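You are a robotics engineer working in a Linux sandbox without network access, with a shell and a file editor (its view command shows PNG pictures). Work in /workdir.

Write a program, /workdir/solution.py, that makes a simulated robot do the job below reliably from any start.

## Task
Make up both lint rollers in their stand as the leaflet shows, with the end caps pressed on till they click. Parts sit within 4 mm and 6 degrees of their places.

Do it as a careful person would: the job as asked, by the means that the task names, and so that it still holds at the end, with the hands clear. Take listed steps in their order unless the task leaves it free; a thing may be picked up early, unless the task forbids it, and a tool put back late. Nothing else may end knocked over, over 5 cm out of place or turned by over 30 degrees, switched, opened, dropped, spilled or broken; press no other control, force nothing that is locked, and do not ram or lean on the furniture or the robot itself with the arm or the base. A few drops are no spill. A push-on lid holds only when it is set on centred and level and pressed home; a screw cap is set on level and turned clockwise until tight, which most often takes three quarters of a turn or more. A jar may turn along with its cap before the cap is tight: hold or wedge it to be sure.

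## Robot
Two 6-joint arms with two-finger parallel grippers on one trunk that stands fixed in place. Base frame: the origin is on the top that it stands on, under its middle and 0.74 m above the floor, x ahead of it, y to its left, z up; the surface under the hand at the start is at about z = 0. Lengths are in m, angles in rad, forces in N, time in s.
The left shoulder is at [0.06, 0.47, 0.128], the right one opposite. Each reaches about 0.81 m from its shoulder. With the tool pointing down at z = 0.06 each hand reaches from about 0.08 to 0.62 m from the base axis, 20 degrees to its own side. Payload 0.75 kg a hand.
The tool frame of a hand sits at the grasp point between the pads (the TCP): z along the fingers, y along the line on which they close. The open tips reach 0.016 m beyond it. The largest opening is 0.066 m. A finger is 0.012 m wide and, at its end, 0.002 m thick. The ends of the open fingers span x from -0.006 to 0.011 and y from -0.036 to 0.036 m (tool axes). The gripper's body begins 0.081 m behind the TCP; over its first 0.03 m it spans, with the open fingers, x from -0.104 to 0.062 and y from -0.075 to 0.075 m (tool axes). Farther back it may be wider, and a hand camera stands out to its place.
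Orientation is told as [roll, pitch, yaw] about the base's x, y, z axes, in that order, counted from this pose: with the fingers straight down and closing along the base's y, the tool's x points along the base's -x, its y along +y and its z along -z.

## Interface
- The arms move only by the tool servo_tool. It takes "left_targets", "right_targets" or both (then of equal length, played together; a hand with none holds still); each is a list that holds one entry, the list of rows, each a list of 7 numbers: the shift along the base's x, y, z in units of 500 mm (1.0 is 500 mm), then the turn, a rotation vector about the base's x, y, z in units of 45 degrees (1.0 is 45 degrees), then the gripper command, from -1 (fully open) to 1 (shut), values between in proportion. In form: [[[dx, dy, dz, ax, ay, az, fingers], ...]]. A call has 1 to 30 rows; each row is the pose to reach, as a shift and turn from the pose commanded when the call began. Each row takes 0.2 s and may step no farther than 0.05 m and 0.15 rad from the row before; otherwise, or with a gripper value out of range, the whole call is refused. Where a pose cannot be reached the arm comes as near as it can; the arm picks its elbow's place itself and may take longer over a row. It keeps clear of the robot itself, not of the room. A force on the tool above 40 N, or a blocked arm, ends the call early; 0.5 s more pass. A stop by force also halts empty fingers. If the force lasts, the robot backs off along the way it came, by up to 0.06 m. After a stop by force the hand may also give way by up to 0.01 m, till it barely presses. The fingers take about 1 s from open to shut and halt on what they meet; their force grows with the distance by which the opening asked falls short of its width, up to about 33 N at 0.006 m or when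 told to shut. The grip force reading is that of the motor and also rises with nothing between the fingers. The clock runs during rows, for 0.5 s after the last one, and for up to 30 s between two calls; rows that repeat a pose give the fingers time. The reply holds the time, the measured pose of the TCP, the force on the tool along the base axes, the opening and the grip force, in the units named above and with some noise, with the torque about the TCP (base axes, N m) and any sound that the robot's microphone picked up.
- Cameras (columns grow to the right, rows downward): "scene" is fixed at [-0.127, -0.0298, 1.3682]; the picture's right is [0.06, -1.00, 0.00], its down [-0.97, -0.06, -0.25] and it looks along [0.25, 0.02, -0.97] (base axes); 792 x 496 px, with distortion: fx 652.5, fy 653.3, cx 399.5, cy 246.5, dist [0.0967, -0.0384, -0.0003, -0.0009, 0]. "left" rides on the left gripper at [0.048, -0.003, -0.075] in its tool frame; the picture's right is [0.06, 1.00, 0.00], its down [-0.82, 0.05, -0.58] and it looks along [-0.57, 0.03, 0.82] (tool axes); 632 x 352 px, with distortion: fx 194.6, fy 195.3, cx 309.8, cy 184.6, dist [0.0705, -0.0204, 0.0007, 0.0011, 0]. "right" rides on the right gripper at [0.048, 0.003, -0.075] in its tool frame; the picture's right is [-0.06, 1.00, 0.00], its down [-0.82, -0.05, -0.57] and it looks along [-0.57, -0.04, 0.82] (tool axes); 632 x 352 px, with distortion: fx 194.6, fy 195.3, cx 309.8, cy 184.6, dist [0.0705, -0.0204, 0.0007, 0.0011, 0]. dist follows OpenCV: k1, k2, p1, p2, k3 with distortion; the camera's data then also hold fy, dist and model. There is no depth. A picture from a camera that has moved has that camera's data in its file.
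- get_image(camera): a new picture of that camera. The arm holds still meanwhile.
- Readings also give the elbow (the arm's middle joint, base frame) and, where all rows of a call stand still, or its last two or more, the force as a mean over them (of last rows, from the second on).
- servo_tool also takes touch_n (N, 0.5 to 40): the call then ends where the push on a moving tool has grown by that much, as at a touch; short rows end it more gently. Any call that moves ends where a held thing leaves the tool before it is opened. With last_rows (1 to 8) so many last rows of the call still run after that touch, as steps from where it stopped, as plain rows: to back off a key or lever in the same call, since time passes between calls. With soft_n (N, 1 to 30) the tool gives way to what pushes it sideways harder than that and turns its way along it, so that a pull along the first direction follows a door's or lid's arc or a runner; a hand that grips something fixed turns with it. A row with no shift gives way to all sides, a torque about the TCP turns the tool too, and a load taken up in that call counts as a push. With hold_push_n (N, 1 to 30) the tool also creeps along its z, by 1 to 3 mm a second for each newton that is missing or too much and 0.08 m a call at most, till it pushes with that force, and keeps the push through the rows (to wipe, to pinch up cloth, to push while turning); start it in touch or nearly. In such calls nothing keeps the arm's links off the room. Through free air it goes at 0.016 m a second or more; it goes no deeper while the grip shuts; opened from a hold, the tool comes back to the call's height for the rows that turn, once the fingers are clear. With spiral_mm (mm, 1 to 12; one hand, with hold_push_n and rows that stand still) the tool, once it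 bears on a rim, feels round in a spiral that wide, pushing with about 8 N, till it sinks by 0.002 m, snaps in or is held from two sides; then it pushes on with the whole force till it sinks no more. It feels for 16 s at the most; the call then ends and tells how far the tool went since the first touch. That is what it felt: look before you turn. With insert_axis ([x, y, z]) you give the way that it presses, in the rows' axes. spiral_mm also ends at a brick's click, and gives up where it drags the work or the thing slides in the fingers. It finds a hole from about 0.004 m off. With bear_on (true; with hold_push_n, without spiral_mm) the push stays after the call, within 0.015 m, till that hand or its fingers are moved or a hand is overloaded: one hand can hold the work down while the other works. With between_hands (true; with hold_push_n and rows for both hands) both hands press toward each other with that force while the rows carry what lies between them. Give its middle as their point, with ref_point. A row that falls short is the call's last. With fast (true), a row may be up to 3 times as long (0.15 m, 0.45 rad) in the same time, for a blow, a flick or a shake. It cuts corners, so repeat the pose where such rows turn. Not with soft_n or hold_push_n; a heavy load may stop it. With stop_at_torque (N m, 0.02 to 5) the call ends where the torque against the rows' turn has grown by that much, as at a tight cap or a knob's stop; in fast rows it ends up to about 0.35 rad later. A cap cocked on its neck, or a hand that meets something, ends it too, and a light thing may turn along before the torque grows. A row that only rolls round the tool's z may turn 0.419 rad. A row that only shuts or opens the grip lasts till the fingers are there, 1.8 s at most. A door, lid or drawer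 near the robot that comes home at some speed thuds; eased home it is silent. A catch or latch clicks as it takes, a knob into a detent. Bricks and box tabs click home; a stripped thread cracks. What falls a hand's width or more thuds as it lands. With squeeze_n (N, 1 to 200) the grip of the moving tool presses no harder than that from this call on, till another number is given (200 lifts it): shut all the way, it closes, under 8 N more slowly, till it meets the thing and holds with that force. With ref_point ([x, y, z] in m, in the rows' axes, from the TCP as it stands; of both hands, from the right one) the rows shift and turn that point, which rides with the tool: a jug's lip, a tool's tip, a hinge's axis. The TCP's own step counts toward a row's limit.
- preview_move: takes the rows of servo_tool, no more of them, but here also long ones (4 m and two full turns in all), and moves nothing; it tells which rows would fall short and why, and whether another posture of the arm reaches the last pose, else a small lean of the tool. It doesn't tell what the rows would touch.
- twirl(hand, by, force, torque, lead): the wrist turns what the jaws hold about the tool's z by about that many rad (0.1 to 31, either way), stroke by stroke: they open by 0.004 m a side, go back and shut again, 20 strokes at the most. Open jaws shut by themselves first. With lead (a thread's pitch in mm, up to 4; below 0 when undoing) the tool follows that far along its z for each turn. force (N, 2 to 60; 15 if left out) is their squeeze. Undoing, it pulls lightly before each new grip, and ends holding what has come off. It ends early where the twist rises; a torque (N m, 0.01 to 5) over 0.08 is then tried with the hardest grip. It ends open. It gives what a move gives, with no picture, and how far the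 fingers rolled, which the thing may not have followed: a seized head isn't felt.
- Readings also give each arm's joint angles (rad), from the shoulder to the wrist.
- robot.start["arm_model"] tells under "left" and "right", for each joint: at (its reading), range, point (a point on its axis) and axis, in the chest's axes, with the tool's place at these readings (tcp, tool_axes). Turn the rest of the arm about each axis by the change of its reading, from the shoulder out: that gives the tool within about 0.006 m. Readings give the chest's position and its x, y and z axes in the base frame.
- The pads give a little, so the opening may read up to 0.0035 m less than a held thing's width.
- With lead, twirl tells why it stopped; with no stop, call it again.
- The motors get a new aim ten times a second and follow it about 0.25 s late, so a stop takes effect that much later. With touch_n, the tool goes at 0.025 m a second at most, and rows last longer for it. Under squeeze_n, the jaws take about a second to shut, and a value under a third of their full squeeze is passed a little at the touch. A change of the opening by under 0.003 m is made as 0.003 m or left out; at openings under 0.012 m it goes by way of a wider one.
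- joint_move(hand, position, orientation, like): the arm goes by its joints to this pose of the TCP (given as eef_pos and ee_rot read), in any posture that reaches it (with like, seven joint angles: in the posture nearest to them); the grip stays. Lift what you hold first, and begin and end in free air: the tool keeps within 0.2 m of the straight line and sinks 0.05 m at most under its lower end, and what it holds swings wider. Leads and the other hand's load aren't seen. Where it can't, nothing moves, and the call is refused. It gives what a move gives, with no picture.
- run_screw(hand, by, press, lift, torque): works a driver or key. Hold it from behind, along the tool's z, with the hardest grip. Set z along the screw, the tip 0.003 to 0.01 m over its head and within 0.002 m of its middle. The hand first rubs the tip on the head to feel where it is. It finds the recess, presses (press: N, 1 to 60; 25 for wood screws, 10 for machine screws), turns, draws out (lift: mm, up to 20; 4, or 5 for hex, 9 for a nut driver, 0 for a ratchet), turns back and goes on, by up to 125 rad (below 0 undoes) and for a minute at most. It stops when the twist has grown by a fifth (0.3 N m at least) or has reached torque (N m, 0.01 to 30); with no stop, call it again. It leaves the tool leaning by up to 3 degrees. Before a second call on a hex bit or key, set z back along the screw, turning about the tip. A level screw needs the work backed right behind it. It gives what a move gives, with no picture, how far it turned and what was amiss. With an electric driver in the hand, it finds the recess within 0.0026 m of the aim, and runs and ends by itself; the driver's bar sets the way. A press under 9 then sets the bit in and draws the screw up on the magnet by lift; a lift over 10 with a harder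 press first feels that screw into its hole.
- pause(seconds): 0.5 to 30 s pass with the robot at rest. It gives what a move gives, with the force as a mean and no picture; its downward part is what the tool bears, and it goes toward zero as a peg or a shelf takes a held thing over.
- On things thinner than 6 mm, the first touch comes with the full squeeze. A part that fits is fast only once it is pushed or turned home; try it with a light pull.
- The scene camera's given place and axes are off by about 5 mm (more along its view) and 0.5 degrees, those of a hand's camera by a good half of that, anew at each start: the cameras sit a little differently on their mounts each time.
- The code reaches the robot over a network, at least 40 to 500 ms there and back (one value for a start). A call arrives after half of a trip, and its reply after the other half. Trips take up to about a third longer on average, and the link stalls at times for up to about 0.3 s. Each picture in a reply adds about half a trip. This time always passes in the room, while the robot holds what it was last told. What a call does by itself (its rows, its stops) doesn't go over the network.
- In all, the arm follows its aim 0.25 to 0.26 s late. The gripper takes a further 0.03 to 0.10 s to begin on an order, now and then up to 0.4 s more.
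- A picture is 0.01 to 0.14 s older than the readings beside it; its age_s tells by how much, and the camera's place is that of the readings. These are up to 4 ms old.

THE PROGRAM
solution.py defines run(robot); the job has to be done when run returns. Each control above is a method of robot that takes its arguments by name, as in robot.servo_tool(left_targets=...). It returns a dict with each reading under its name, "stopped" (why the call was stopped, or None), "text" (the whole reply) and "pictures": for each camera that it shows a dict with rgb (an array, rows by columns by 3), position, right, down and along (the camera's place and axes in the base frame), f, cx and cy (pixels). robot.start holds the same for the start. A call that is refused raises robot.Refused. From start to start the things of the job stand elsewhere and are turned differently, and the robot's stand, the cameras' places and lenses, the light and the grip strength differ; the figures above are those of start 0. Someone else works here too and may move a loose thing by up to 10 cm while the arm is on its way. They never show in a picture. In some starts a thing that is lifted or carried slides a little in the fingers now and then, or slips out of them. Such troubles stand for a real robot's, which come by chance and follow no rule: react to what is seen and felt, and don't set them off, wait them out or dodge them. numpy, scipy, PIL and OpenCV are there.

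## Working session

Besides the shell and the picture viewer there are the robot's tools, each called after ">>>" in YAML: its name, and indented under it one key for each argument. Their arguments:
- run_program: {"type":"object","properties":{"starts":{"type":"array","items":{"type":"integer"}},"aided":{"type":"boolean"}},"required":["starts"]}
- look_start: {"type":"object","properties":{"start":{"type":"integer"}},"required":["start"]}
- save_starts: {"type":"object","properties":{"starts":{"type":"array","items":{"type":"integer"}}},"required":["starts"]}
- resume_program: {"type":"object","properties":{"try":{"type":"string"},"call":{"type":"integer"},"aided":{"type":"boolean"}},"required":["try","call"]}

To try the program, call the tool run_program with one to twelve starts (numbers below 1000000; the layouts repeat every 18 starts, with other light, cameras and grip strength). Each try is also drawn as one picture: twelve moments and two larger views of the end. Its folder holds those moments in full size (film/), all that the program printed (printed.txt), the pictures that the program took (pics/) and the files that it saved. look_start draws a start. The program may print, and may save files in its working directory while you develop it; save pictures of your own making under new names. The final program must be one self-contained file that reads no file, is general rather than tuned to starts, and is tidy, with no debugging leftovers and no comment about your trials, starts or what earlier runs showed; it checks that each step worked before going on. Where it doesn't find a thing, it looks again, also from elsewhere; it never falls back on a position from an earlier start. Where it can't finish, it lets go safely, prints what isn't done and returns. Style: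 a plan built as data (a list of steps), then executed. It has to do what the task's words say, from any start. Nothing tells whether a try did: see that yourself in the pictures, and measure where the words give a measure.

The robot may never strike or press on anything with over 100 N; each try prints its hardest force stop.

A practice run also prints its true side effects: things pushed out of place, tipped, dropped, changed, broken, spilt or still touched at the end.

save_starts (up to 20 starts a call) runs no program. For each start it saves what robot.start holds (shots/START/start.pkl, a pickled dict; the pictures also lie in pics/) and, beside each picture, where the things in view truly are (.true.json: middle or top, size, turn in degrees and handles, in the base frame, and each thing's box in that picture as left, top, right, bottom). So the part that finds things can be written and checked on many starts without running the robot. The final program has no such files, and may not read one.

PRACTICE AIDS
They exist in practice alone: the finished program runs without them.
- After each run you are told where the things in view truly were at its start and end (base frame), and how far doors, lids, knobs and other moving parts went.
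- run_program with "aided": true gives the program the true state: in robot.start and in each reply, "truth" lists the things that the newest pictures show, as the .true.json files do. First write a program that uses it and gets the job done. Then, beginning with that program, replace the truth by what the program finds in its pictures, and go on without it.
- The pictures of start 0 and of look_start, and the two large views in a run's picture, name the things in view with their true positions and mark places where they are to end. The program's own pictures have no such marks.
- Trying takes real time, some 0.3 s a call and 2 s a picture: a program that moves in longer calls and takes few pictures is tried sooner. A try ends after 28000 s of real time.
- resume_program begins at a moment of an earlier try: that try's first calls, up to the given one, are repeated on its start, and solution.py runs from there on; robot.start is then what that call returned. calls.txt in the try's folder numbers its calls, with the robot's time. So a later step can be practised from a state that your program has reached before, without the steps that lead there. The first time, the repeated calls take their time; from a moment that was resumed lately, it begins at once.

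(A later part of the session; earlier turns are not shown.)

```bash
cd /workdir && ls && cat build.py && wc -l parts/*.py && cat solution.py | head -40
```

```text
build.py
calls.py
dump.py
exp13.py
exp_ends.py
exp_survey.py
exp_tap.py
lint.py
moves.py
parts
pics
reg.pkl
reg2.pkl
runs
shots
slides.py
snaps.py
solution.py
src
start0
state72.pkl
stub_aided.py
summ.py
t1.py
t10.py
t11.py
t12.py
t13.py
t14.py
t15.py
t16.py
t2.py
t20.py
t21.py
t22.py
t23.py
t24.py
t25.py
t26.py
t27.py
t28.py
t29.py
t3.py
t30.py
t31.py
t32.py
t33.py
t34.py
t35.py
t36.py
t37.py
t38.py
t39.py
t4.py
t40.py
t41.py
t42.py
t43.py
t44.py
t45.py
t46.py
t47.py
t48.py
t49.py
t5.py
t50.py
t51.py
t52.py
t53.py
t54.py
t55.py
t56.py
t57.py
t58.py
t59.py
t6.py
t60.py
t61.py
t62.py
t63.py
t64.py
t65.py
t66.py
t67.py
t68.py
t69.py
t7.py
t8.py
t9.py
truth.py
import glob,sys
def text(dev=True):
    t='\n\n'.join(open(f).read() for f in sorted(glob.glob('/workdir/parts/*.py')))
    return t+'\n\ndef note(*a): pass\ndef snap(*a,**k): pass\n' if dev else ''.join(l for l in t.splitlines(True) if not l.rstrip().endswith('# dev'))
if __name__=='__main__':
    open('/workdir/src/core.py','w').write(text())
    if 'final' in sys.argv: open('/workdir/solution.py','w').write(text(False))
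  149 parts/10_geometry.py
  228 parts/20_shapes.py
  302 parts/30_fit.py
   74 parts/40_kinematics.py
  250 parts/50_arm.py
  195 parts/60_planning.py
  206 parts/70_search.py
  221 parts/75_bench.py
  359 parts/80_work.py
 1984 total
import sys; sys.path.insert(0,'/workdir/src')
import dev
def run(robot): dev.drop_test(robot,{131:{'pink handle':1,'spool':1},132:{'short roll':1,'white cap':1},133:{'pink cap':1,'long roll':2},134:{'white handle':1,'cover':1},
  135:{'pink cap':2,'white cap':2},136:{'pink handle':2,'white handle':2},137:{'short roll':4,'cover':2},138:{'pink cap':4,'spool':4}})
```

```bash
cd /workdir && cat parts/80_work.py
```

```text
# ---------------------------------------------------------------------------------------------
# The work
# ---------------------------------------------------------------------------------------------

# Heights count up from the bottom of the hole: where the part's foot meets what it goes onto, and where it ends.
Step = namedtuple("Step", "part hole onto mouth seat clicks")
PLAN = [
    Step("pink handle", "TRAVEL", None, Stand.depth, 0.0, False),
    Step("short roll", "TRAVEL", "pink handle", 0.146, 0.080, False),
    Step("pink cap", "TRAVEL", "pink handle", 0.155, 0.146, True),
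    Step("white handle", "HOME", None, Stand.depth, 0.0, False),
    Step("spool", "HOME", "white handle", 0.224, 0.112, False),
    Step("long roll", "HOME", "spool", 0.214, 0.112, False),
    Step("white cap", "HOME", "white handle", 0.224, 0.215, True),
    Step("cover", "HOME", "white cap", 0.231, 0.107, False),
]
TRIES = 7


class Fitting:
    """One step of the plan, with what it takes to get over mishaps."""

    def __init__(self, bench, step):
        self.bench, self.step, self.part = bench, step, bench.found[step.part]
        self.roller = [bench.found[done.part] for done in PLAN[:PLAN.index(step)] if done.hole == step.hole]
        self.beneath = [bench.stand, *self.roller]
        self.arm, self.origin, self.goes, self.travel = bench.arms[0], None, 0, step.mouth - step.seat
        bench.false_alarms.clear()
        for arm in bench.arms:
            arm.sounds.clear()

    @property
    def watcher(self):
        return self.bench.other(self.arm)

    @property
    def hole(self):
        return self.bench.stand.world @ pose(p=[0, Stand.holes[self.step.hole][0], Stand.height - Stand.depth])

    @property
    def seat(self):
        return self.hole @ pose(p=Z * self.step.seat)

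    @property
    def guide(self):
        """The frame along whose z the part has to slide on."""
        if not self.roller:
            return self.hole
        handle, onto = self.roller[0].world, self.bench.found[self.step.onto]
        return handle @ pose(p=flat(apply(inv(handle), onto.at(onto.shape.height))))

    @property
    def foot(self):
        return apply(inv(self.guide), self.part.at(0))

    @property
    def clicked(self):
        return any("snap" in sound or "click" in sound for arm in self.bench.arms for sound in arm.sounds)

    def obstacles(self, arm):
        """What an arm has to give room while it handles the part."""
        other = self.bench.other(arm)
        return [*self.bench.obstacles(self.part, *self.beneath, *self.bench.ground), as_obstacle(other, parked(other))]

    # Seeing

    def tell_ends(self):
        """Looks into both ends of a part that lies on its side, to tell which of them is the closed one."""
        bench, part, views = self.bench, self.part, []
        for end in (part.at(0), part.at(part.shape.height)):
            options = [(arm, *viewpoints(arm, end, 0.15, 35, [end - part.middle], [
                *self.obstacles(arm), part, *self.beneath, *bench.ground])) for arm in bench.arms]
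            arm, joints, costs = min(options, key=lambda option: option[2].min())
            with suppress(Trouble):
                bench.park(bench.other(arm))
                arm.set_grip(WIDEST)
                bench.go(arm, cheapest(joints, costs, "there is nowhere to look from"))
                views.append(bench.look(arm))
        fit_resting(views, part, bench.things, bench.board, [2 * MM])
        turn_right_way(views, part, bench.things)

    def sight(self, scales):
        """Looks where the resting part is now."""
        part, view, was = self.part, self.bench.look(self.arm), self.part.middle
        spread = np.array([[2, 2, 0.4], [0.6, 0.6, 3 * length(flat(part.axis))]]) * [[MM], [DEG]]
        best_fit([view], part, self.bench.things, [spread * scale for scale in scales], Z * part.shape.height / 2)
        share, _ = likeness([view], part, self.bench.things)
        note("sight", part.name, (part.middle - was) * 1e3, part.axis, share, _)  # dev
        snap("sight " + part.name, [view], [part], self.bench.things)  # dev
        if share < 0.38 - 0.02 * self.arm.setbacks or length(part.middle - was) > 8 * MM:
            raise Trouble(f"the {part.name} is not where it was")

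    def measure(self, scales=(1,)):
        """Sees with both hands' cameras how the part and the roller under it stand."""
        bench, arm, part, roller = self.bench, self.arm, self.part, self.roller
        views = [bench.look(self.watcher), bench.look(arm)]
        views[1].attach(arm.hand)
        was = part.T  # dev
        pivot = Z * inv(part.T)[2, 3] if arm.held else Z * part.shape.height / 2
        spread = np.array([[2, 0.7, 2], [1.2, 3.5, 1.2]] if arm.held else [[1, 1, 2], [1, 1, 0]]) * [[MM], [DEG]]
        best_fit(views, part, bench.things, [spread * scale for scale in scales], pivot)
        if likeness(views, part, bench.things)[0] < 0.45:
            note("WIDER", likeness(views, part, bench.things))  # dev
            best_fit(views, part, bench.things, [spread * scale for scale in (0.3, 2, 3, 4, 6)], pivot)
        for each in roller[1:]:
            each.T = pose(p=Z * each.T[2, 3])
        loose = [Loose(bench.stand, LEVEL * 0.5 * MM, Z * 0.3 * DEG)]
        loose += [Loose(handle, LEVEL * 0.3 * MM, LEVEL * 1.3 * DEG, Z * 0.02) for handle in roller[:1]]
        Fit(views, self.beneath, loose, bench.things).search()
        loose += [Loose(each, LEVEL * 0.5 * MM, LEVEL * 0.2 * DEG, Z * each.shape.height / 2) for each in roller[1:]]
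        loose += [Loose(part, *spread, pivot), *(Loose(frame, 0.8 * MM, 0.15 * DEG) for frame in (views[0], arm.hand))]
        Fit(views, [part, *self.beneath, bench.board], loose, bench.things).refine()
        self.coarse = self.foot  # dev
        if roller and self.foot[2] > self.step.mouth - 3 * MM:
            close_ups = [view.narrowed(apply(self.guide, Z * (self.step.mouth - 0.01)), 0.045) for view in views]
            Fit(close_ups, roller, [Loose(roller[0], 0, LEVEL * 0.6 * DEG, Z * 0.02)], bench.things).best_of(2)
        note("measure", part.name, "foot", self.foot * 1e3, "tilt", swing(self.guide[:3, 2], part.axis)[:2] / DEG, "change", difference(part.T, was) * 1e3, "like", *[likeness(views, t, bench.things)[0] for t in (part, *self.beneath)], [np.round(support([v], part, bench.things), 2).tolist() for v in views], "handle", *[x for t in roller[:1] for x in (apply(inv(self.hole), t.at(0)) * 1e3, t.axis[:2] / DEG)])  # dev
        snap("measure " + part.name, views[::-1], [part, *roller, bench.stand], bench.things)  # dev
        if likeness(views, part, bench.things)[0] < 0.25:
            raise Trouble(f"the {part.name} does not show where it should")
        return views

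    # Handling

    def best_transfer(self, part, seat, travel, any_grip=False):
        ways = [plan_transfer(arm, part, seat, travel, self.obstacles(arm), self.bench.ground, self.beneath, any_grip)
                for arm in self.bench.arms]
        return min(filter(None, ways), key=first, default=None)

    def free_places(self):
        """Poses in which the part can rest on the board with room round it, upright ones first."""
        bench, part, balls = self.bench, self.part, self.part.shape.balls()
        for k in [0] * 100 + [-1] * 300:
            place = [*random.uniform(-1, 1, 2) * Board.half, Board.height]
            seat = bench.board.world @ shifted(random.choice(SPINS), place) @ RESTS[part.name][k].pose
            room = gap((apply(seat, balls[:, :3])[None], balls[:, 3]), bench.obstacles(part, *bench.ground))
            if room > 0.02 and not astride(Thing(part.name, seat), bench.board):
                yield seat

    def take(self):
        bench, part = self.bench, self.part
        bench.check()
        if abs(part.axis[2]) < 0.5 and part.name in (*CAPS, "cover"):
            self.tell_ends()
        way = self.best_transfer(part, self.seat, self.travel)
        if not way:
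            self.move_clear()
            raise Trouble(f"the {part.name} had to be laid where it can be gripped")
        if way.reverse:
            part.T = part.T @ reversal(part)
        self.pick_up(way)

    def move_clear(self):
        """Moves the part, by any grip, to where and how it can be taken for fitting."""
        for place in self.free_places():
            handy = self.best_transfer(Thing(self.part.name, place), self.seat, self.travel)
            way = handy and handy.cost < 8 and self.best_transfer(self.part, place, LIFT, any_grip=True)
            if way:
                self.pick_up(way)
                return self.set_down([place])
        raise Trouble(f"no hand can get at the {self.part.name}")

    def pick_up(self, way):
        bench, part = self.bench, self.part
        note("plan", part.name, way.arm.side, way.cost, "slope", np.arcsin(-way.grip[2, 2]) / DEG, "h", way.grip[2, 3] * 1e3, way.joints)  # dev
        arm = self.arm = way.arm
        bench.park(self.watcher)
        arm.set_grip(opening_for(part))
        bench.go(arm, way.joints, wary=True)
        self.sight((1, 3))
        arm.glide(backed(part.world @ way.grip, 6 * MM), 6 * MM)
        self.sight((1,))
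        arm.settle(part.world @ way.grip, 1.2 * MM)
        note("at grip", difference(arm.hand.T, part.world @ way.grip) * 1e3)  # dev
        arm.set_grip(0, GRIPS[part.name].squeeze)
        width = 2 * part.shape.radius_at(min(way.grip[2, 3], part.shape.height - 2 * MM))
        if abs(width - 2 * MM - arm.opening) > 3.5 * MM:
            raise Trouble(f"the fingers missed the {part.name}")
        self.origin, self.goes = part.world, 0
        arm.hold(part)
        bench.outlines.pop(part.name, None)
        arm.glide(shifted(arm.hand.T, Z * LIFT), 6 * MM)

    def tool_for(self, guide, height):
        """The pose of the tool that has the part on the z axis of guide, with its foot at a height."""
        foot = self.part.at(0)
        upright = turned(self.arm.hand.T, swing(self.part.axis, guide[:3, 2]), foot)
        return shifted(upright, apply(guide, Z * height) - foot)

    def bring(self):
        """Carries the part to over its place, and brings the other hand to watch from the side."""
        bench, arm, travel = self.bench, self.arm, self.travel
        self.goes += 1
        room = self.obstacles(arm), [*bench.ground, *self.beneath]
        way = plan_give(arm, self.seat, travel, *room)
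        bench.park(self.watcher)
        bench.go(arm, way[0], wary=True)
        mouth, side = apply(self.guide, Z * (self.step.mouth + 0.005)), arm.hand.T[:3, 1]
        joints, costs = viewpoints(self.watcher, mouth, 0.17, 15 if self.roller else 40, [side, -side],
                                   [*bench.obstacles(), as_obstacle(arm, way)])
        self.watcher.set_grip(WIDEST)
        bench.go(self.watcher, cheapest(joints, costs, "there is nowhere to watch from"), wary=True)
        bench.check(*self.measure((1, 2, 4)))
        way_on = ways_down(self.tool_for(self.hole, self.step.seat), travel)[None]
        cheapest(*rate(arm, way_on, opening_for(self.part), *room, 2 * SLACK), f"the {self.part.name} has slid")

    def start_on(self):
        """Lines the part up just over the mouth and lowers it a little; where it catches, lifts it and aims anew."""
        arm, mouth = self.arm, self.step.mouth
        for aside in (0 * X, 0 * X, *spokes(5)[[0, 2, 4, 1, 3]] * self.goes * 1.2 * MM):
            for _ in range(3):
                arm.settle(shifted(self.tool_for(self.guide, mouth + 4 * MM), aside), 0.7 * MM, self.part.T[:3, 3])
                self.measure()
                if length(flat(self.part.at(0) - aside - apply(self.guide, Z * mouth))) < 1.1 * MM:
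                    break
            arm.glide(shifted(self.tool_for(self.guide, mouth - 7 * MM), aside), 1.5 * MM)
            self.measure()
            if self.foot[2] < mouth - 3.3 * MM and length(flat(self.foot)) < 4 * MM or self.clicked:
                return
            note("CAUGHT")  # dev
            self.lift_to(mouth + 7 * MM)
        raise Trouble(f"the {self.part.name} does not start on")

    def lift_to(self, height):
        self.arm.glide(shifted(self.arm.hand.T, Z * max(height - self.foot[2], 0)), 3 * MM)

    def slide_home(self):
        seat = self.step.seat
        for _ in range(9):
            height = max(self.foot[2] - 0.03, seat - 2 * MM)
            self.arm.glide(self.tool_for(self.hole, height), 3 * MM)
            note("slide", self.foot * 1e3, height)  # dev
            if self.foot[2] > height + 4 * MM or height < seat:
                self.measure((1, 2))
                if self.foot[2] < seat + 3.5 * MM:
                    return
        raise Trouble(f"the {self.part.name} does not slide home")

    def press_home(self):
        for force in (10, 17, 24, 30):
            if not self.clicked:
                self.arm.push(-Z * force, self.part.middle)
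                note("pushed", force, self.clicked)  # dev

    def open_hand(self):
        self.arm.set_grip(opening_for(self.part))
        self.arm.glide(backed(self.arm.hand.T, STANDOFF), 8 * MM)

    def let_go(self):
        """Leaves the part on the roller, and sees that it sits in its place."""
        part, seat = self.part, self.step.seat
        if self.arm.held:
            self.arm.release()
        part.T = self.guide @ pose(p=Z * seat)
        self.open_hand()
        self.measure((1, 2))
        if length(self.foot - Z * seat) > 5 * MM:
            raise Trouble(f"the {part.name} does not sit in its place")
        part.T = shifted(part.T, Z * (seat - self.foot[2]))
        part.attach(self.beneath[:2][-1])

    def press_from_above(self):
        """Presses a cap that sits on its pin home with the tips of the shut fingers."""
        bench, part = self.bench, self.part
        slopes = spun(1, np.array([180, 165, 150]) * DEG)[:, None]
        tools = backed(shifted(SPINS @ slopes, part.at(part.shape.height)), FINGERTIP).reshape(-1, 4, 4)
        ways = np.stack([shifted(tools, Z * rise) for rise in (0.03, 0.006)], -3)
        options = [(arm, *rate(arm, ways, 0, self.obstacles(arm), [part, *self.beneath])) for arm in bench.arms]
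        self.arm, joints, costs = min(options, key=lambda option: option[2].min())
        bench.park(self.watcher)
        bench.go(self.arm, cheapest(joints, costs, f"no hand can press the {part.name}")[0])
        bench.look(self.arm)
        self.arm.set_grip(0, 10)
        touch = shifted(self.arm.hand.T, part.at(part.shape.height) - apply(self.arm.hand.T, Z * FINGERTIP))
        self.arm.settle(shifted(touch, Z * 8 * MM), 1.5 * MM)
        self.arm.glide(shifted(touch, -Z * MM), 2 * MM)
        self.press_home()
        self.arm.glide(shifted(touch, Z * 0.03), 6 * MM)
        if not self.clicked:
            raise Trouble(f"the {part.name} does not click")

    def put_back(self):
        """Sets the part down where it was taken from, unless the stand is there by now."""
        self.set_down([self.origin] if self.bench.stand.distance(self.origin[:3, 3]) > self.part.shape.radius else [])

    def set_down(self, places):
        """Sets the part down in the first of these poses that can be reached, or else where there is room."""
        bench, arm = self.bench, self.arm
        for seat in (*places, *self.free_places()):
            with suppress(Trouble):
                way = plan_give(arm, seat, LIFT, [*self.obstacles(arm), *self.beneath], bench.ground)
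                break
        else:
            raise Trouble(f"there is nowhere to set the {self.part.name} down")
        bench.park(self.watcher)
        bench.go(arm, way[0])
        bench.look(arm)
        arm.glide(self.tool_for(seat, 0), 4 * MM)
        arm.release().T = seat
        self.open_hand()

    def attempt(self):
        if self.arm.held and self.goes >= 2:
            self.put_back()
        if not self.part.parent:
            self.take()
        if self.arm.held:
            drive_home = self.press_home if self.step.clicks else self.slide_home
            for action in (self.bring, self.start_on, drive_home, self.let_go):
                action()
        if self.step.clicks and not self.clicked:
            self.press_from_above()

    def recover(self):
        """Gets the hand clear of the work, and finds out how things stand now."""
        arm, part = self.arm, self.part
        with suppress(Trouble):
            arm.wait()
        over_roller = length(flat(self.foot)) < 0.015 and self.foot[2] < self.step.mouth + 0.012
        with suppress(Trouble):
            if part.rides_on(self.bench.stand):
                arm.glide(shifted(arm.hand.T, Z * HOVER), 6 * MM)
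            elif over_roller and arm.held and not self.clicked:
                self.lift_to(self.step.mouth + HOVER)
            elif over_roller:
                self.let_go()
            elif not arm.held and part.distance(arm.hand.T[:3, 3]) < 0.02:
                self.open_hand()
        self.bench.look_again(set() if part.parent else {part.name})

    def carry_out(self):
        try:
            for setbacks in range(TRIES):
                self.arm.setbacks = self.watcher.setbacks = setbacks
                try:
                    return self.attempt()
                except Trouble as trouble:
                    print(f"Fitting the {self.part.name}: {trouble}.")
                    note("TROUBLE", trouble)  # dev
                    self.recover()
            raise Trouble(f"the {self.part.name} could not be fitted")
        finally:
            if self.arm.held:
                self.put_back()


def run(robot):
    bench, to_do = Bench(robot), list(PLAN)
    try:
        bench.survey(set(SHAPES))
        while to_do:
            Fitting(bench, to_do[0]).carry_out()
            to_do.pop(0)
        print("Both rollers are made up.")
    except Trouble as trouble:
        print(f"Stopped, as {trouble}. Not fitted: {', '.join(step.part for step in to_do)}.")
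    for arm in bench.arms:
        with suppress(Trouble):
            bench.park(arm)
```

```bash
cd /workdir && cat parts/75_bench.py parts/70_search.py
```

```text
# ---------------------------------------------------------------------------------------------
# The bench: what is known to stand where, and looking for it
# ---------------------------------------------------------------------------------------------

TABLE = Thing("table", pose(), shape=Box([-2, -2, -1], [2, 2, 0]))
# While something has not been found, the arms stay high and near.
UNSEEN = [Thing("unseen", pose(), shape=Box([near, -0.55, -1], [2, 0.55, top]))
          for near, top in ((0.05, 0.15), (0.46, 0.28), (0.59, 2))]
# Where the left hand looks over the bench from: place, heading and forward tilt (degrees); the right one mirrors it.
LOOKOUTS = np.array([(0.34, 0.26, 0.31, 0, 20), (0.14, 0.12, 0.31, -5, 3), (0.26, 0.12, 0.31, 0, 7),
                     (0.36, 0.22, 0.31, -75, 10), (0.36, 0.42, 0.31, -75, 0)])
# What lies in the tub and what props the leaflet up.
BULK = {"tub": Box([-0.125, -0.095, 0], [0.125, 0.095, 0.135]), "leaflet": Box([0.002, -0.21, 0], [0.1, 0.21, 0.3])}


def listed(names):
    return ", the ".join(sorted(names))


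def own_bounds(trunk):
    """The robot's fixed parts, and the bounds that keep its arms over its own footprint and below its head."""
    def post(name, T, *hull):
        return Thing(name, T, trunk, Lathe([(z, radius) for *ends, radius in hull for z in ends], (), ANY, hull=hull))

    body = [post("mast", axis_pose([0, 0, 0.03], [-0.167, 0, 0.544]), (0, 570, 35)),
            post("mast foot", pose(), (0, 100, 58)),
            *(post("turret", pose(p=SHOULDER * [1, side, 0]), (0, 22, 112), (22, 160, 75)) for side in SIDES.values())]
    return body, [Thing("bound", pose(), trunk, Box(low, high)) for low, high in (
        ([-2, 0.58, -1], [2, 2, 2]), ([-2, -2, -1], [2, -0.58, 2]), ([-2, -2, 0.62], [2, 2, 2]))]


def fixtures_by(thing):
    """What stays behind where a thing is first seen: the rests under a handle, the wall behind the leaflet."""
    if thing.name.endswith("handle"):
        rest, heading = Box([-0.007, -0.022, 0], [0.007, 0.022, 0.037]), spun(2, np.arctan2(*thing.axis[1::-1]))
        places = thing.at(0.016), thing.at(thing.shape.height - 0.022)
        return [Thing("rest", shifted(heading, flat(place)), shape=rest) for place in places]
    if thing.name == "leaflet":
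        return [Thing("wall", pose(p=thing.at(0)), shape=Box([0.21, -2, -1], [2, 2, 2]))]
    return []


class Bench:
    def __init__(self, robot):
        self.robot, self.trunk = robot, Frame(pose())
        self.found, self.fixtures, self.outlines, self.false_alarms = {}, {}, {}, set()
        self.scene_pose, self.surveys = camera_pose(robot.start["pictures"]["scene"]), 0
        self.body, self.bounds = own_bounds(self.trunk)
        self.arms = [Arm(robot, side) for side in SIDES]
        for arm in self.arms:
            arm.find_fingers(robot.start["pictures"][arm.side])

    def other(self, arm):
        return self.arms[arm is self.arms[0]]

    @property
    def board(self):
        return self.found["board"]

    @property
    def stand(self):
        return self.found["stand"]

    @property
    def ground(self):
        return [TABLE, self.board]

    @property
    def loose(self):
        return [thing for thing in self.found.values() if thing is not self.board and not thing.parent]

    @property
    def things(self):
        return self.along_with(self.found.values())

    def along_with(self, things):
        """The things with all that belongs to them, and the robot's fixed parts."""
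        bulk = [Thing(thing.name, pose(), thing, BULK[thing.name]) for thing in things if thing.name in BULK]
        return [*things, *bulk, *sum(self.fixtures.values(), []), *self.body]

    def obstacles(self, *but):
        unseen = UNSEEN if len(self.found) < len(SHAPES) else []
        return [thing for thing in (*self.bounds, TABLE, *self.things, *unseen) if thing not in but]

    def go(self, arm, joints, wary=False):
        """Brings an arm to joint angles, by a detour where it refuses the straight way. If wary, it looks before the
        last stretch whether things are still where they were."""
        if np.abs(joints - arm.joints).max() < 0.03:
            return
        other = self.other(arm)
        obstacles = [*self.obstacles(arm.held), as_obstacle(other, other.joints)]
        for detour in (False, True, True, True):
            path = [arm.joints, *route(arm, joints, obstacles, detour)]
            with suppress(Refusal):
                arm.follow(path[1:-1])
                if wary:
                    stretch = length((path[-2] - joints) * SWEEP)
                    arm.follow([joints + (path[-2] - joints) * 0.08 / stretch] if stretch > 0.11 else [])
                    self.check()
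                return arm.follow([joints])
        raise Trouble(f"the {arm.side} arm refuses every way")

    def park(self, arm):
        self.go(arm, parked(arm))

    def picture(self, camera):
        return self.robot.get_image(camera=camera)["pictures"][camera]

    def glance(self, arm, picture=None):
        view = arm.view_of(picture or self.picture(arm.side))
        view.robot_balls = self.other(arm).balls()
        return view

    def look(self, arm):
        view = self.glance(arm)
        was = view.T  # dev
        landmarks = [thing for name, thing in self.found.items() if not thing.parent and name not in ("tub", "cover")]
        if not arm.learn_from([view], landmarks, self.things):
            arm.learn_from([view], [thing for thing in landmarks if thing is not self.stand], self.things)
        note("look", arm.side, difference(view.T, was) * 1e3, view.placed, [np.round(support([view], t, self.things), 2).tolist() for t in (self.board, self.stand)])  # dev
        return view

    def overview(self, picture=None):
        view = View(picture or self.picture("scene"))
        centres, radii = map(np.concatenate, zip(*(arm.balls() for arm in self.arms)))
        view.T, view.placed, view.robot_balls = self.scene_pose, True, (centres, radii + 0.015)
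        return view

    def tour(self, arm, scatter):
        """Views of the bench from an arm's lookouts, or from near them; a hand that is not free looks from its rest."""
        lookouts = LOOKOUTS + scatter * random.uniform(-1, 1, LOOKOUTS.shape) * [0.04, 0.05, 0.01, 25, 10]
        *places, headings, tilts = (lookouts * [1, SIDES[arm.side], 1, SIDES[arm.side] * DEG, DEG]).T
        tools = shifted(spun(2, headings) @ spun(1, np.pi - tilts), np.transpose(places))
        joints, costs = rate(arm, tools[:, None], WIDEST, self.obstacles())
        views = []
        for lookout in (*joints[0, (costs[0] < 5) & (arm.held is None), 0], parked(arm)):
            self.go(arm, lookout)
            views.append(self.glance(arm))
        return views

    def place(self, scene, tours):
        """Brings the views into one frame by the board; tells whether that worked."""
        board = self.found.get("board")
        if not board:
            board = locate([scene, *sum(tours, [])], "board", self.body, None)
            if not board:
                return False
            loose = [Loose(board, LEVEL * 5 * MM, Z * DEG), Loose(scene, 5 * MM, 0.3 * DEG)]
            Fit([scene], [board], loose, self.body).best_of(3)
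            note("board fit", support([scene], board, self.body), board.T[:3, 3] * 1e3)  # dev
        if not all(arm.learn_from(views, [board], self.things) for arm, views in zip(self.arms, tours)):
            return False
        note("place", [[round(support([v], board, self.body)[0], 2) for v in views] for views in tours], *[arm.error[BASE] * 1e3 for arm in self.arms])  # dev
        self.found["board"] = board
        self.trunk.T = pose(p=flat(np.mean([arm.error[BASE][:3] for arm in self.arms], axis=0)))
        return True

    def gone(self, views, things):
        """The names of those of the things that the views do not show where they were."""
        def amiss(thing):
            share, count = likeness([view for view in views if view.placed], thing, self.things)
            if share < 0.45 and count > 30: note("low", thing.name, share, count)  # dev
            return count > 30 and share < 0.3

        return {thing.name for thing in things if amiss(thing)}

    def moved(self, scene, *close_views):
        """The names of the things that have left their places since the last survey."""
        missing = {name for name, outline in self.outlines.items() if vanished(outline, scene, self.things)}
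        return missing - self.false_alarms | self.gone(close_views, [self.stand])

    def check(self, *close_views):
        moved = self.moved(self.overview(), *close_views)
        if moved:
            raise Trouble(f"the {listed(moved)} has been moved")

    def search(self, scene, views, lost):
        """Looks for the lost things in the views; gives the names of those that it does not find."""
        def sure():
            return [thing for thing in self.found.values()
                    if not any(thing.rides_on(self.found.get(name)) for name in lost)]

        for name in [name for name in RESTS if name in lost]:
            last_seen = self.found[name] if name in self.outlines else None
            thing = locate([scene, *views], name, self.along_with(sure()), self.board, last_seen)
            if thing:
                note("found", name, thing.at(0) * 1e3, thing.axis, sorted(round(r[0], 2) for r in locate.results)[::-1][:5])  # dev
                if name == "stand" and thing.T[:, 0] @ self.found.get(name, thing).T[:, 0] < 0:
                    thing.T = thing.T @ spun(2, np.pi)
                self.fixtures.setdefault(name, fixtures_by(thing))
                self.found.setdefault(name, thing).T = thing.T
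                lost = lost - {name}
            if thing and name not in PARTS:
                Fit([scene], sure(), [Loose(scene, 6 * MM, 0.3 * DEG)], self.things).best_of(3)
                self.scene_pose = scene.T
        return lost

    def survey(self, lost):
        """Looks over the bench till the lost things are found, each time from other places."""
        for _ in range(3):
            for arm in self.arms[::-1]:
                self.park(arm)
            tours, scene = [self.tour(arm, min(self.surveys, 1)) for arm in self.arms], self.overview()
            self.surveys += 1
            if self.place(scene, tours):
                views = sum(tours, [])
                lost = self.search(scene, views, lost - {"board"} | self.gone([scene, *views], self.loose))
                if lost <= BULK.keys() & self.found:
                    self.outlines = {thing.name: Outline(scene, thing, self.things) for thing in self.loose}
                    return
        raise Trouble(f"the {listed(lost or {'board'})} cannot be found")

    def look_again(self, lost):
        """Sees what can be seen from where the hands are, so as not to brush what has moved; then surveys."""
        scene, views = self.overview(), [self.look(arm) for arm in self.arms]
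        were = {name: self.found[name].at(0) for name in self.moved(scene, *views)}
        lost = lost.union(were)
        if lost:
            self.search(scene, views, lost)
            self.survey(lost)
        self.false_alarms |= {name for name, was in were.items() if length(self.found[name].at(0) - was) < 6 * MM}
# ---------------------------------------------------------------------------------------------
# Searching the bench for things
# ---------------------------------------------------------------------------------------------

CORNER, EXTENT = np.array([-0.1, -0.72]), np.array([0.9, 1.44])     # the part of the top that is searched
NEAR_BOARD = 0.23
CAPS = ("pink cap", "white cap")

# A way for a thing to rest: its pose at the origin; the mix of the logarithms of red, green and blue in which it then
# stands out from the ground; heights at which it does; and how far inside its outline that begins.
Rest = namedtuple("Rest", "pose tint heights inset", defaults=[0])
WHITE, PINK, AZURE, HAZE, HOLE = (1, 1, -0.5), (1.6, -1.2, 0.4), (-1, 0, 1), (-2, 0, 3), (-0.5, 0, 0)


def lying(name, tint, height=None, rise=0):
    """On its side, with its middle at a height and its axis rising by an angle (degrees)."""
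    height = height or PARTS[name].radius
    return Rest(shifted(spun(1, (90 - rise) * DEG), Z * height) @ pose(p=-Z * PARTS[name].height / 2), tint, [height])


RESTS = {
    "board": [Rest(pose(), (1, -1, 0), [0.003])],
    "stand": [Rest(pose(), (-1, 1, 0), [0.006, 0.023, 0.04])],
    "leaflet": [Rest(spun(1, 29.3 * DEG), (0, 2, -1), [0.01, 0.09, 0.17, 0.25])],
    "tub": [Rest(pose(), WHITE, [0.085])],
    "spool": [Rest(pose(), AZURE, [0.02, 0.06, 0.098]), lying("spool", AZURE)],
    "pink handle": [lying("pink handle", PINK, *way) for way in ((0.0174, 7), (0.022, 0), (0.0176, -6))],
    "pink cap": [Rest(pose(), PINK, [0.01]), lying("pink cap", PINK)],
    "white handle": [lying("white handle", WHITE, *way) for way in ((0.027, 8.5), (0.0295, 0), (0.0245, -11))],
    "long roll": [Rest(pose(), WHITE, [0.02, 0.07]), Rest(pose(), HOLE, [0.096], 0.004), lying("long roll", WHITE)],
    "short roll": [Rest(pose(), WHITE, [0.015, 0.04]), Rest(pose(), HOLE, [0.06], 0.006), lying("short roll", WHITE)],
    "white cap": [Rest(pose(), WHITE, [0.01]), lying("white cap", WHITE)],
    "cover": [Rest(pose(), HAZE, [0.04, 0.085, 0.127]), lying("cover", HAZE)],
}


def lattice(corner, counts, cell, z):
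    x, y = np.indices(counts) * cell
    return np.stack([x + corner[0], y + corner[1], 0 * x + z], -1)


def against_ground(view, known, board):
    """How each pixel differs from the bare ground behind it, in the logarithm of each colour; a fourth channel
    weighs it, with nothing for what is known already and little for a view whose pose is unsure."""
    pixels = lattice((1, 1), view.size // 3, 3, 0)[..., :2].swapaxes(0, 1)
    rays = view.rays(pixels).reshape(*pixels.shape[:2], 3)
    ends = view.eye + rays * np.minimum((view.eye[2] - Board.height) / np.maximum(-rays[..., 2:], 1e-3), 3)
    seen = cv2.erode(np.uint8(view.shows(ends, known)), np.ones((3, 3))) > 0
    zones = np.digitize(board.distance(flat(ends)), [-0.006, 0.002, NEAR_BOARD]) if board else 0 * seen
    colours, ground = view.sample(pixels), np.zeros(ends.shape, np.float32)
    for zone in range(3):
        if (seen & (zones == zone)).any():
            ground[zones >= zone] = np.median(colours[seen & (zones == zone)], axis=0)
    ground, seen = (cv2.resize(np.float32(image), tuple(view.size)) for image in (ground, seen))
    return np.dstack([np.log((view.rgb + 12) / (ground + 12)), seen * (1 if view.placed else 0.15)])


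def candidates(images, name, rest, board):
    """Likely poses for a thing that rests in one way. The views are laid over each other at some heights; there its
    tint has to stand out inside its outline, and not round it."""
    thing = Thing(name, rest.pose)
    size = length(flat(apply(thing.T, thing.shape.corners))).max()
    cell = max(size / 35, 0.004)
    half = int(size / cell) + 4
    yaws = np.arange(0.0, 360, 360 if name in PARTS and thing.axis[2] > 0.9 else np.clip(150 // half, 3, 10))
    turns = [cv2.getRotationMatrix2D((half, half), yaw, 1) for yaw in yaws]
    cells, scores = lattice(CORNER, (EXTENT / cell).astype(int), cell, 0), 0
    for z in rest.heights:
        seen = np.array([view.sample(view.project(cells + Z * (z + 0.006)), image) for view, image in images.items()])
        tints, weights = np.tanh(seen[..., :3] @ np.float32(rest.tint) / 0.35), seen[..., 3]
        layer = (tints * weights).sum(0) / (weights.sum(0) + 1)
        beyond = (thing.distance(lattice(-half * cell * LEVEL, (2 * half + 1,) * 2, cell, z)) + rest.inset) / cell
        inside = np.clip(0.5 - beyond, 0, 1)
        round_it = (beyond > 0.3) & (beyond < 3.5)
        pattern = (inside / inside.sum() - 0.85 * round_it / round_it.sum()) / len(rest.heights)
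        scores += np.array([cv2.filter2D(layer, -1, cv2.warpAffine(pattern, turn, pattern.shape)) for turn in turns])
        layers.append(layer * 0.7 + 0.3); del layers[:-9]  # dev
    if board:
        scores *= board.distance(cells) < NEAR_BOARD
        cells[..., 2] = Board.height * (board.distance(cells) < 0) * (name != "leaflet")
    peaks = np.argwhere((scores == ndimage.maximum_filter(scores, 7, mode="wrap")) & (scores > 0.4 * scores.max()))
    return [(scores[k, i, j], shifted(spun(2, yaws[k] * DEG), cells[i, j]) @ rest.pose)
            for k, i, j in peaks[np.argsort(-scores[tuple(peaks.T)])][:6]]


layers = []  # dev


def likeness(views, thing, others):
    """How like a thing the views are where it is taken to be, by edges and by colour, and on how many samples."""
    share, count = support(views, thing, others)
    if thing.name in PARTS:
        outlines = [Outline(view, thing, others) for view in views]
        sides = [outline.sides(outline.view)[:, outline.cue == thing.shape.cue]
                 for outline in outlines if thing.shape.cue in outline.cue]
        if sides:
            inner, outer = np.hstack(sides)
            likeness.hue = np.median(inner @ [1, -1, 0])  # dev
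            if thing.shape.clear:
                share += 0.25 * np.mean(np.tanh((inner - outer) @ HAZE / 0.1) * (outer @ AZURE < 0.2))
            elif (np.median(inner @ [1, -1, 0]) > REDDISH) != (thing.shape.cue == RED):
                share /= 2
    return share, count


def vanished(outline, view, others):
    """Whether a later view from the same place has lost the contrast that there was across an outline."""
    seen = view.shows(outline.points, [other for other in others if other.name != outline.thing.name])
    if seen.sum() < max(20, 0.35 * len(seen)):
        return False
    before, after = (np.subtract(*outline.sides(each))[seen] for each in (outline.view, view))
    gauge = before / (length(before) ** 2 + 0.15 ** 2)[:, None]
    kept, full = (np.clip((gauge * each).sum(1), -1, 1) for each in (after, before))
    note("kept", outline.thing.name, kept.sum() / full.sum(), full.sum(), seen.sum()) if kept.sum() < vanished.show * full.sum() else 0  # dev
    return kept.sum() < full.sum() / 3


vanished.show = 0.5  # dev


def astride(part, board):
    """Whether a part may be resting partly on the board and partly beside it."""
    return np.ptp(np.sign(board.distance(flat(apply(part.world, part.shape.corners))))) > 0


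def footings(part, board, margin=4 * MM):
    """The poses in which an upright part can stand about where it is: on the board, beside it, astride its edge."""
    place, radius = flat(part.middle), part.shape.radius
    local = apply(inv(board.world), place)[:2]
    beyond, side = max(zip(np.abs(local) - Board.half, (0, 1)))
    tilt = Board.height / (radius + np.clip(beyond - 2 * MM, 0, radius))
    axis = board.world[:3, side] * np.sign(local[side]) * tilt + Z * np.sqrt(1 - tilt ** 2)
    tilted = axis_pose(place - flat(axis) * part.shape.height / 2 + Z * radius * tilt, axis)
    ways = (pose(p=place + Z * Board.height), -1, 0), (tilted, 0, radius), (pose(p=place), radius, 1)
    return [T for T, least, most in ways if least - margin < beyond < most + margin]


def fit_resting(views, thing, others, board, leeways):
    """Fits a thing that rests on the ground, within each of several leeways; on the board's edge it may be tilted."""
    corners, freedoms, starts = thing.shape.corners, [[LEVEL, Z]], None
    if thing.name in PARTS and thing.axis[2] > 0.8:
        starts = footings(thing, board)
    elif thing.name in PARTS and astride(thing, board):
        freedoms.append([(1, 1, 0.7), (1.5, 1.5, 1)])
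    size = length(corners - corners.mean(0)).max()
    spreads = [leeway * np.divide(freedom, [[1], [size]]) for leeway, freedom in product(leeways, freedoms)]
    best_fit(views, thing, others, spreads, corners.mean(0), starts)


def tint_at(view, part, points, tint, others):
    """How much of a tint a view has at some points of a part; NaN where it does not show them."""
    points = apply(part.world, np.vstack(points))
    seen = view.shows(points, others)
    if seen.mean() < 0.4:
        return np.nan
    return np.median(np.log(view.sample(view.project(points[seen])[None]) + 12) @ tint)


def closedness(views, part, height, others):
    """Whether an end of the cover or of a cap looks closed (above 0) or open (below 0). A cap's open end has a dark
    socket. The cover's open end shows one layer of its bluish plastic, where the wall beside it shows two."""
    votes, end, outward, ring = [0.0], Z * height, Z if height else -Z, spokes(36)
    for view in views:
        eye = apply(inv(part.world), view.eye) - end
        if part.shape.clear:
            near = ring[ring @ unit(flat(eye)) > 0.6] * part.shape.radius
            here = [end + ring * radius for radius in (0.008, 0.014, 0.02)]
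            there = [end + near - outward * depth for depth in (0.006, 0.012, 0.018, 0.024)]
            tint, least = np.multiply(AZURE, 3), -0.02
        else:
            here, there, tint, least = [end + ring * 0.0015], [end + ring * 0.01], np.ones(3) / 3, -0.12
        vote = tint_at(view, part, here, tint, others) - tint_at(view, part, there, tint, others) - least
        if outward @ unit(eye) > 0.45 and np.isfinite(vote):
            votes.append(np.clip(vote, -0.1, 0.1) / length(eye))
    note("closedness", part.name, height, np.array(votes) * 100)  # dev
    return sum(votes)


def turn_right_way(views, part, others):
    """Takes the end of a part that looks closed for its top."""
    others = [other for other in others if other is not part]
    if closedness(views, part, 0, others) > closedness(views, part, part.shape.height, others):
        part.T = part.T @ reversal(part)


def locate(views, name, known, board, last_seen=None):
    """The thing of that name where the views show it best, or None."""
    def tried(score, start, *leeways):
        thing = Thing(name, start)
        fit_resting(placed, thing, known, board, leeways if name in PARTS else [4 * MM, 12 * MM])
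        share, count = likeness(placed, thing, known)
        has_room = name not in PARTS or min(other.distance(thing.middle) for other in known) > 4 * MM
        return (share * count / (count + 40) + 0.3 * score) * has_room, score, thing

    images = {view: against_ground(view, known, board) for view in views}
    placed = [view for view in views if view.placed]
    results = [tried(*candidate, 4 * MM) for rest in RESTS[name] for candidate in candidates(images, name, rest, board)]
    results += [tried(0.3, last_seen.T, 2 * MM)] if last_seen else []
    results += [tried(score, thing.T, 2 * MM, 5 * MM) for _, score, thing in sorted(results, key=first)[-2:]]
    merit, _, best = max(results, key=first, default=(0, 0, None))
    locate.results = [(r[0], r[2]) for r in results]  # dev
    if board and merit < 0.44:
        return None
    if name in CAPS:
        turn_right_way(placed, best, known)
    return best
```

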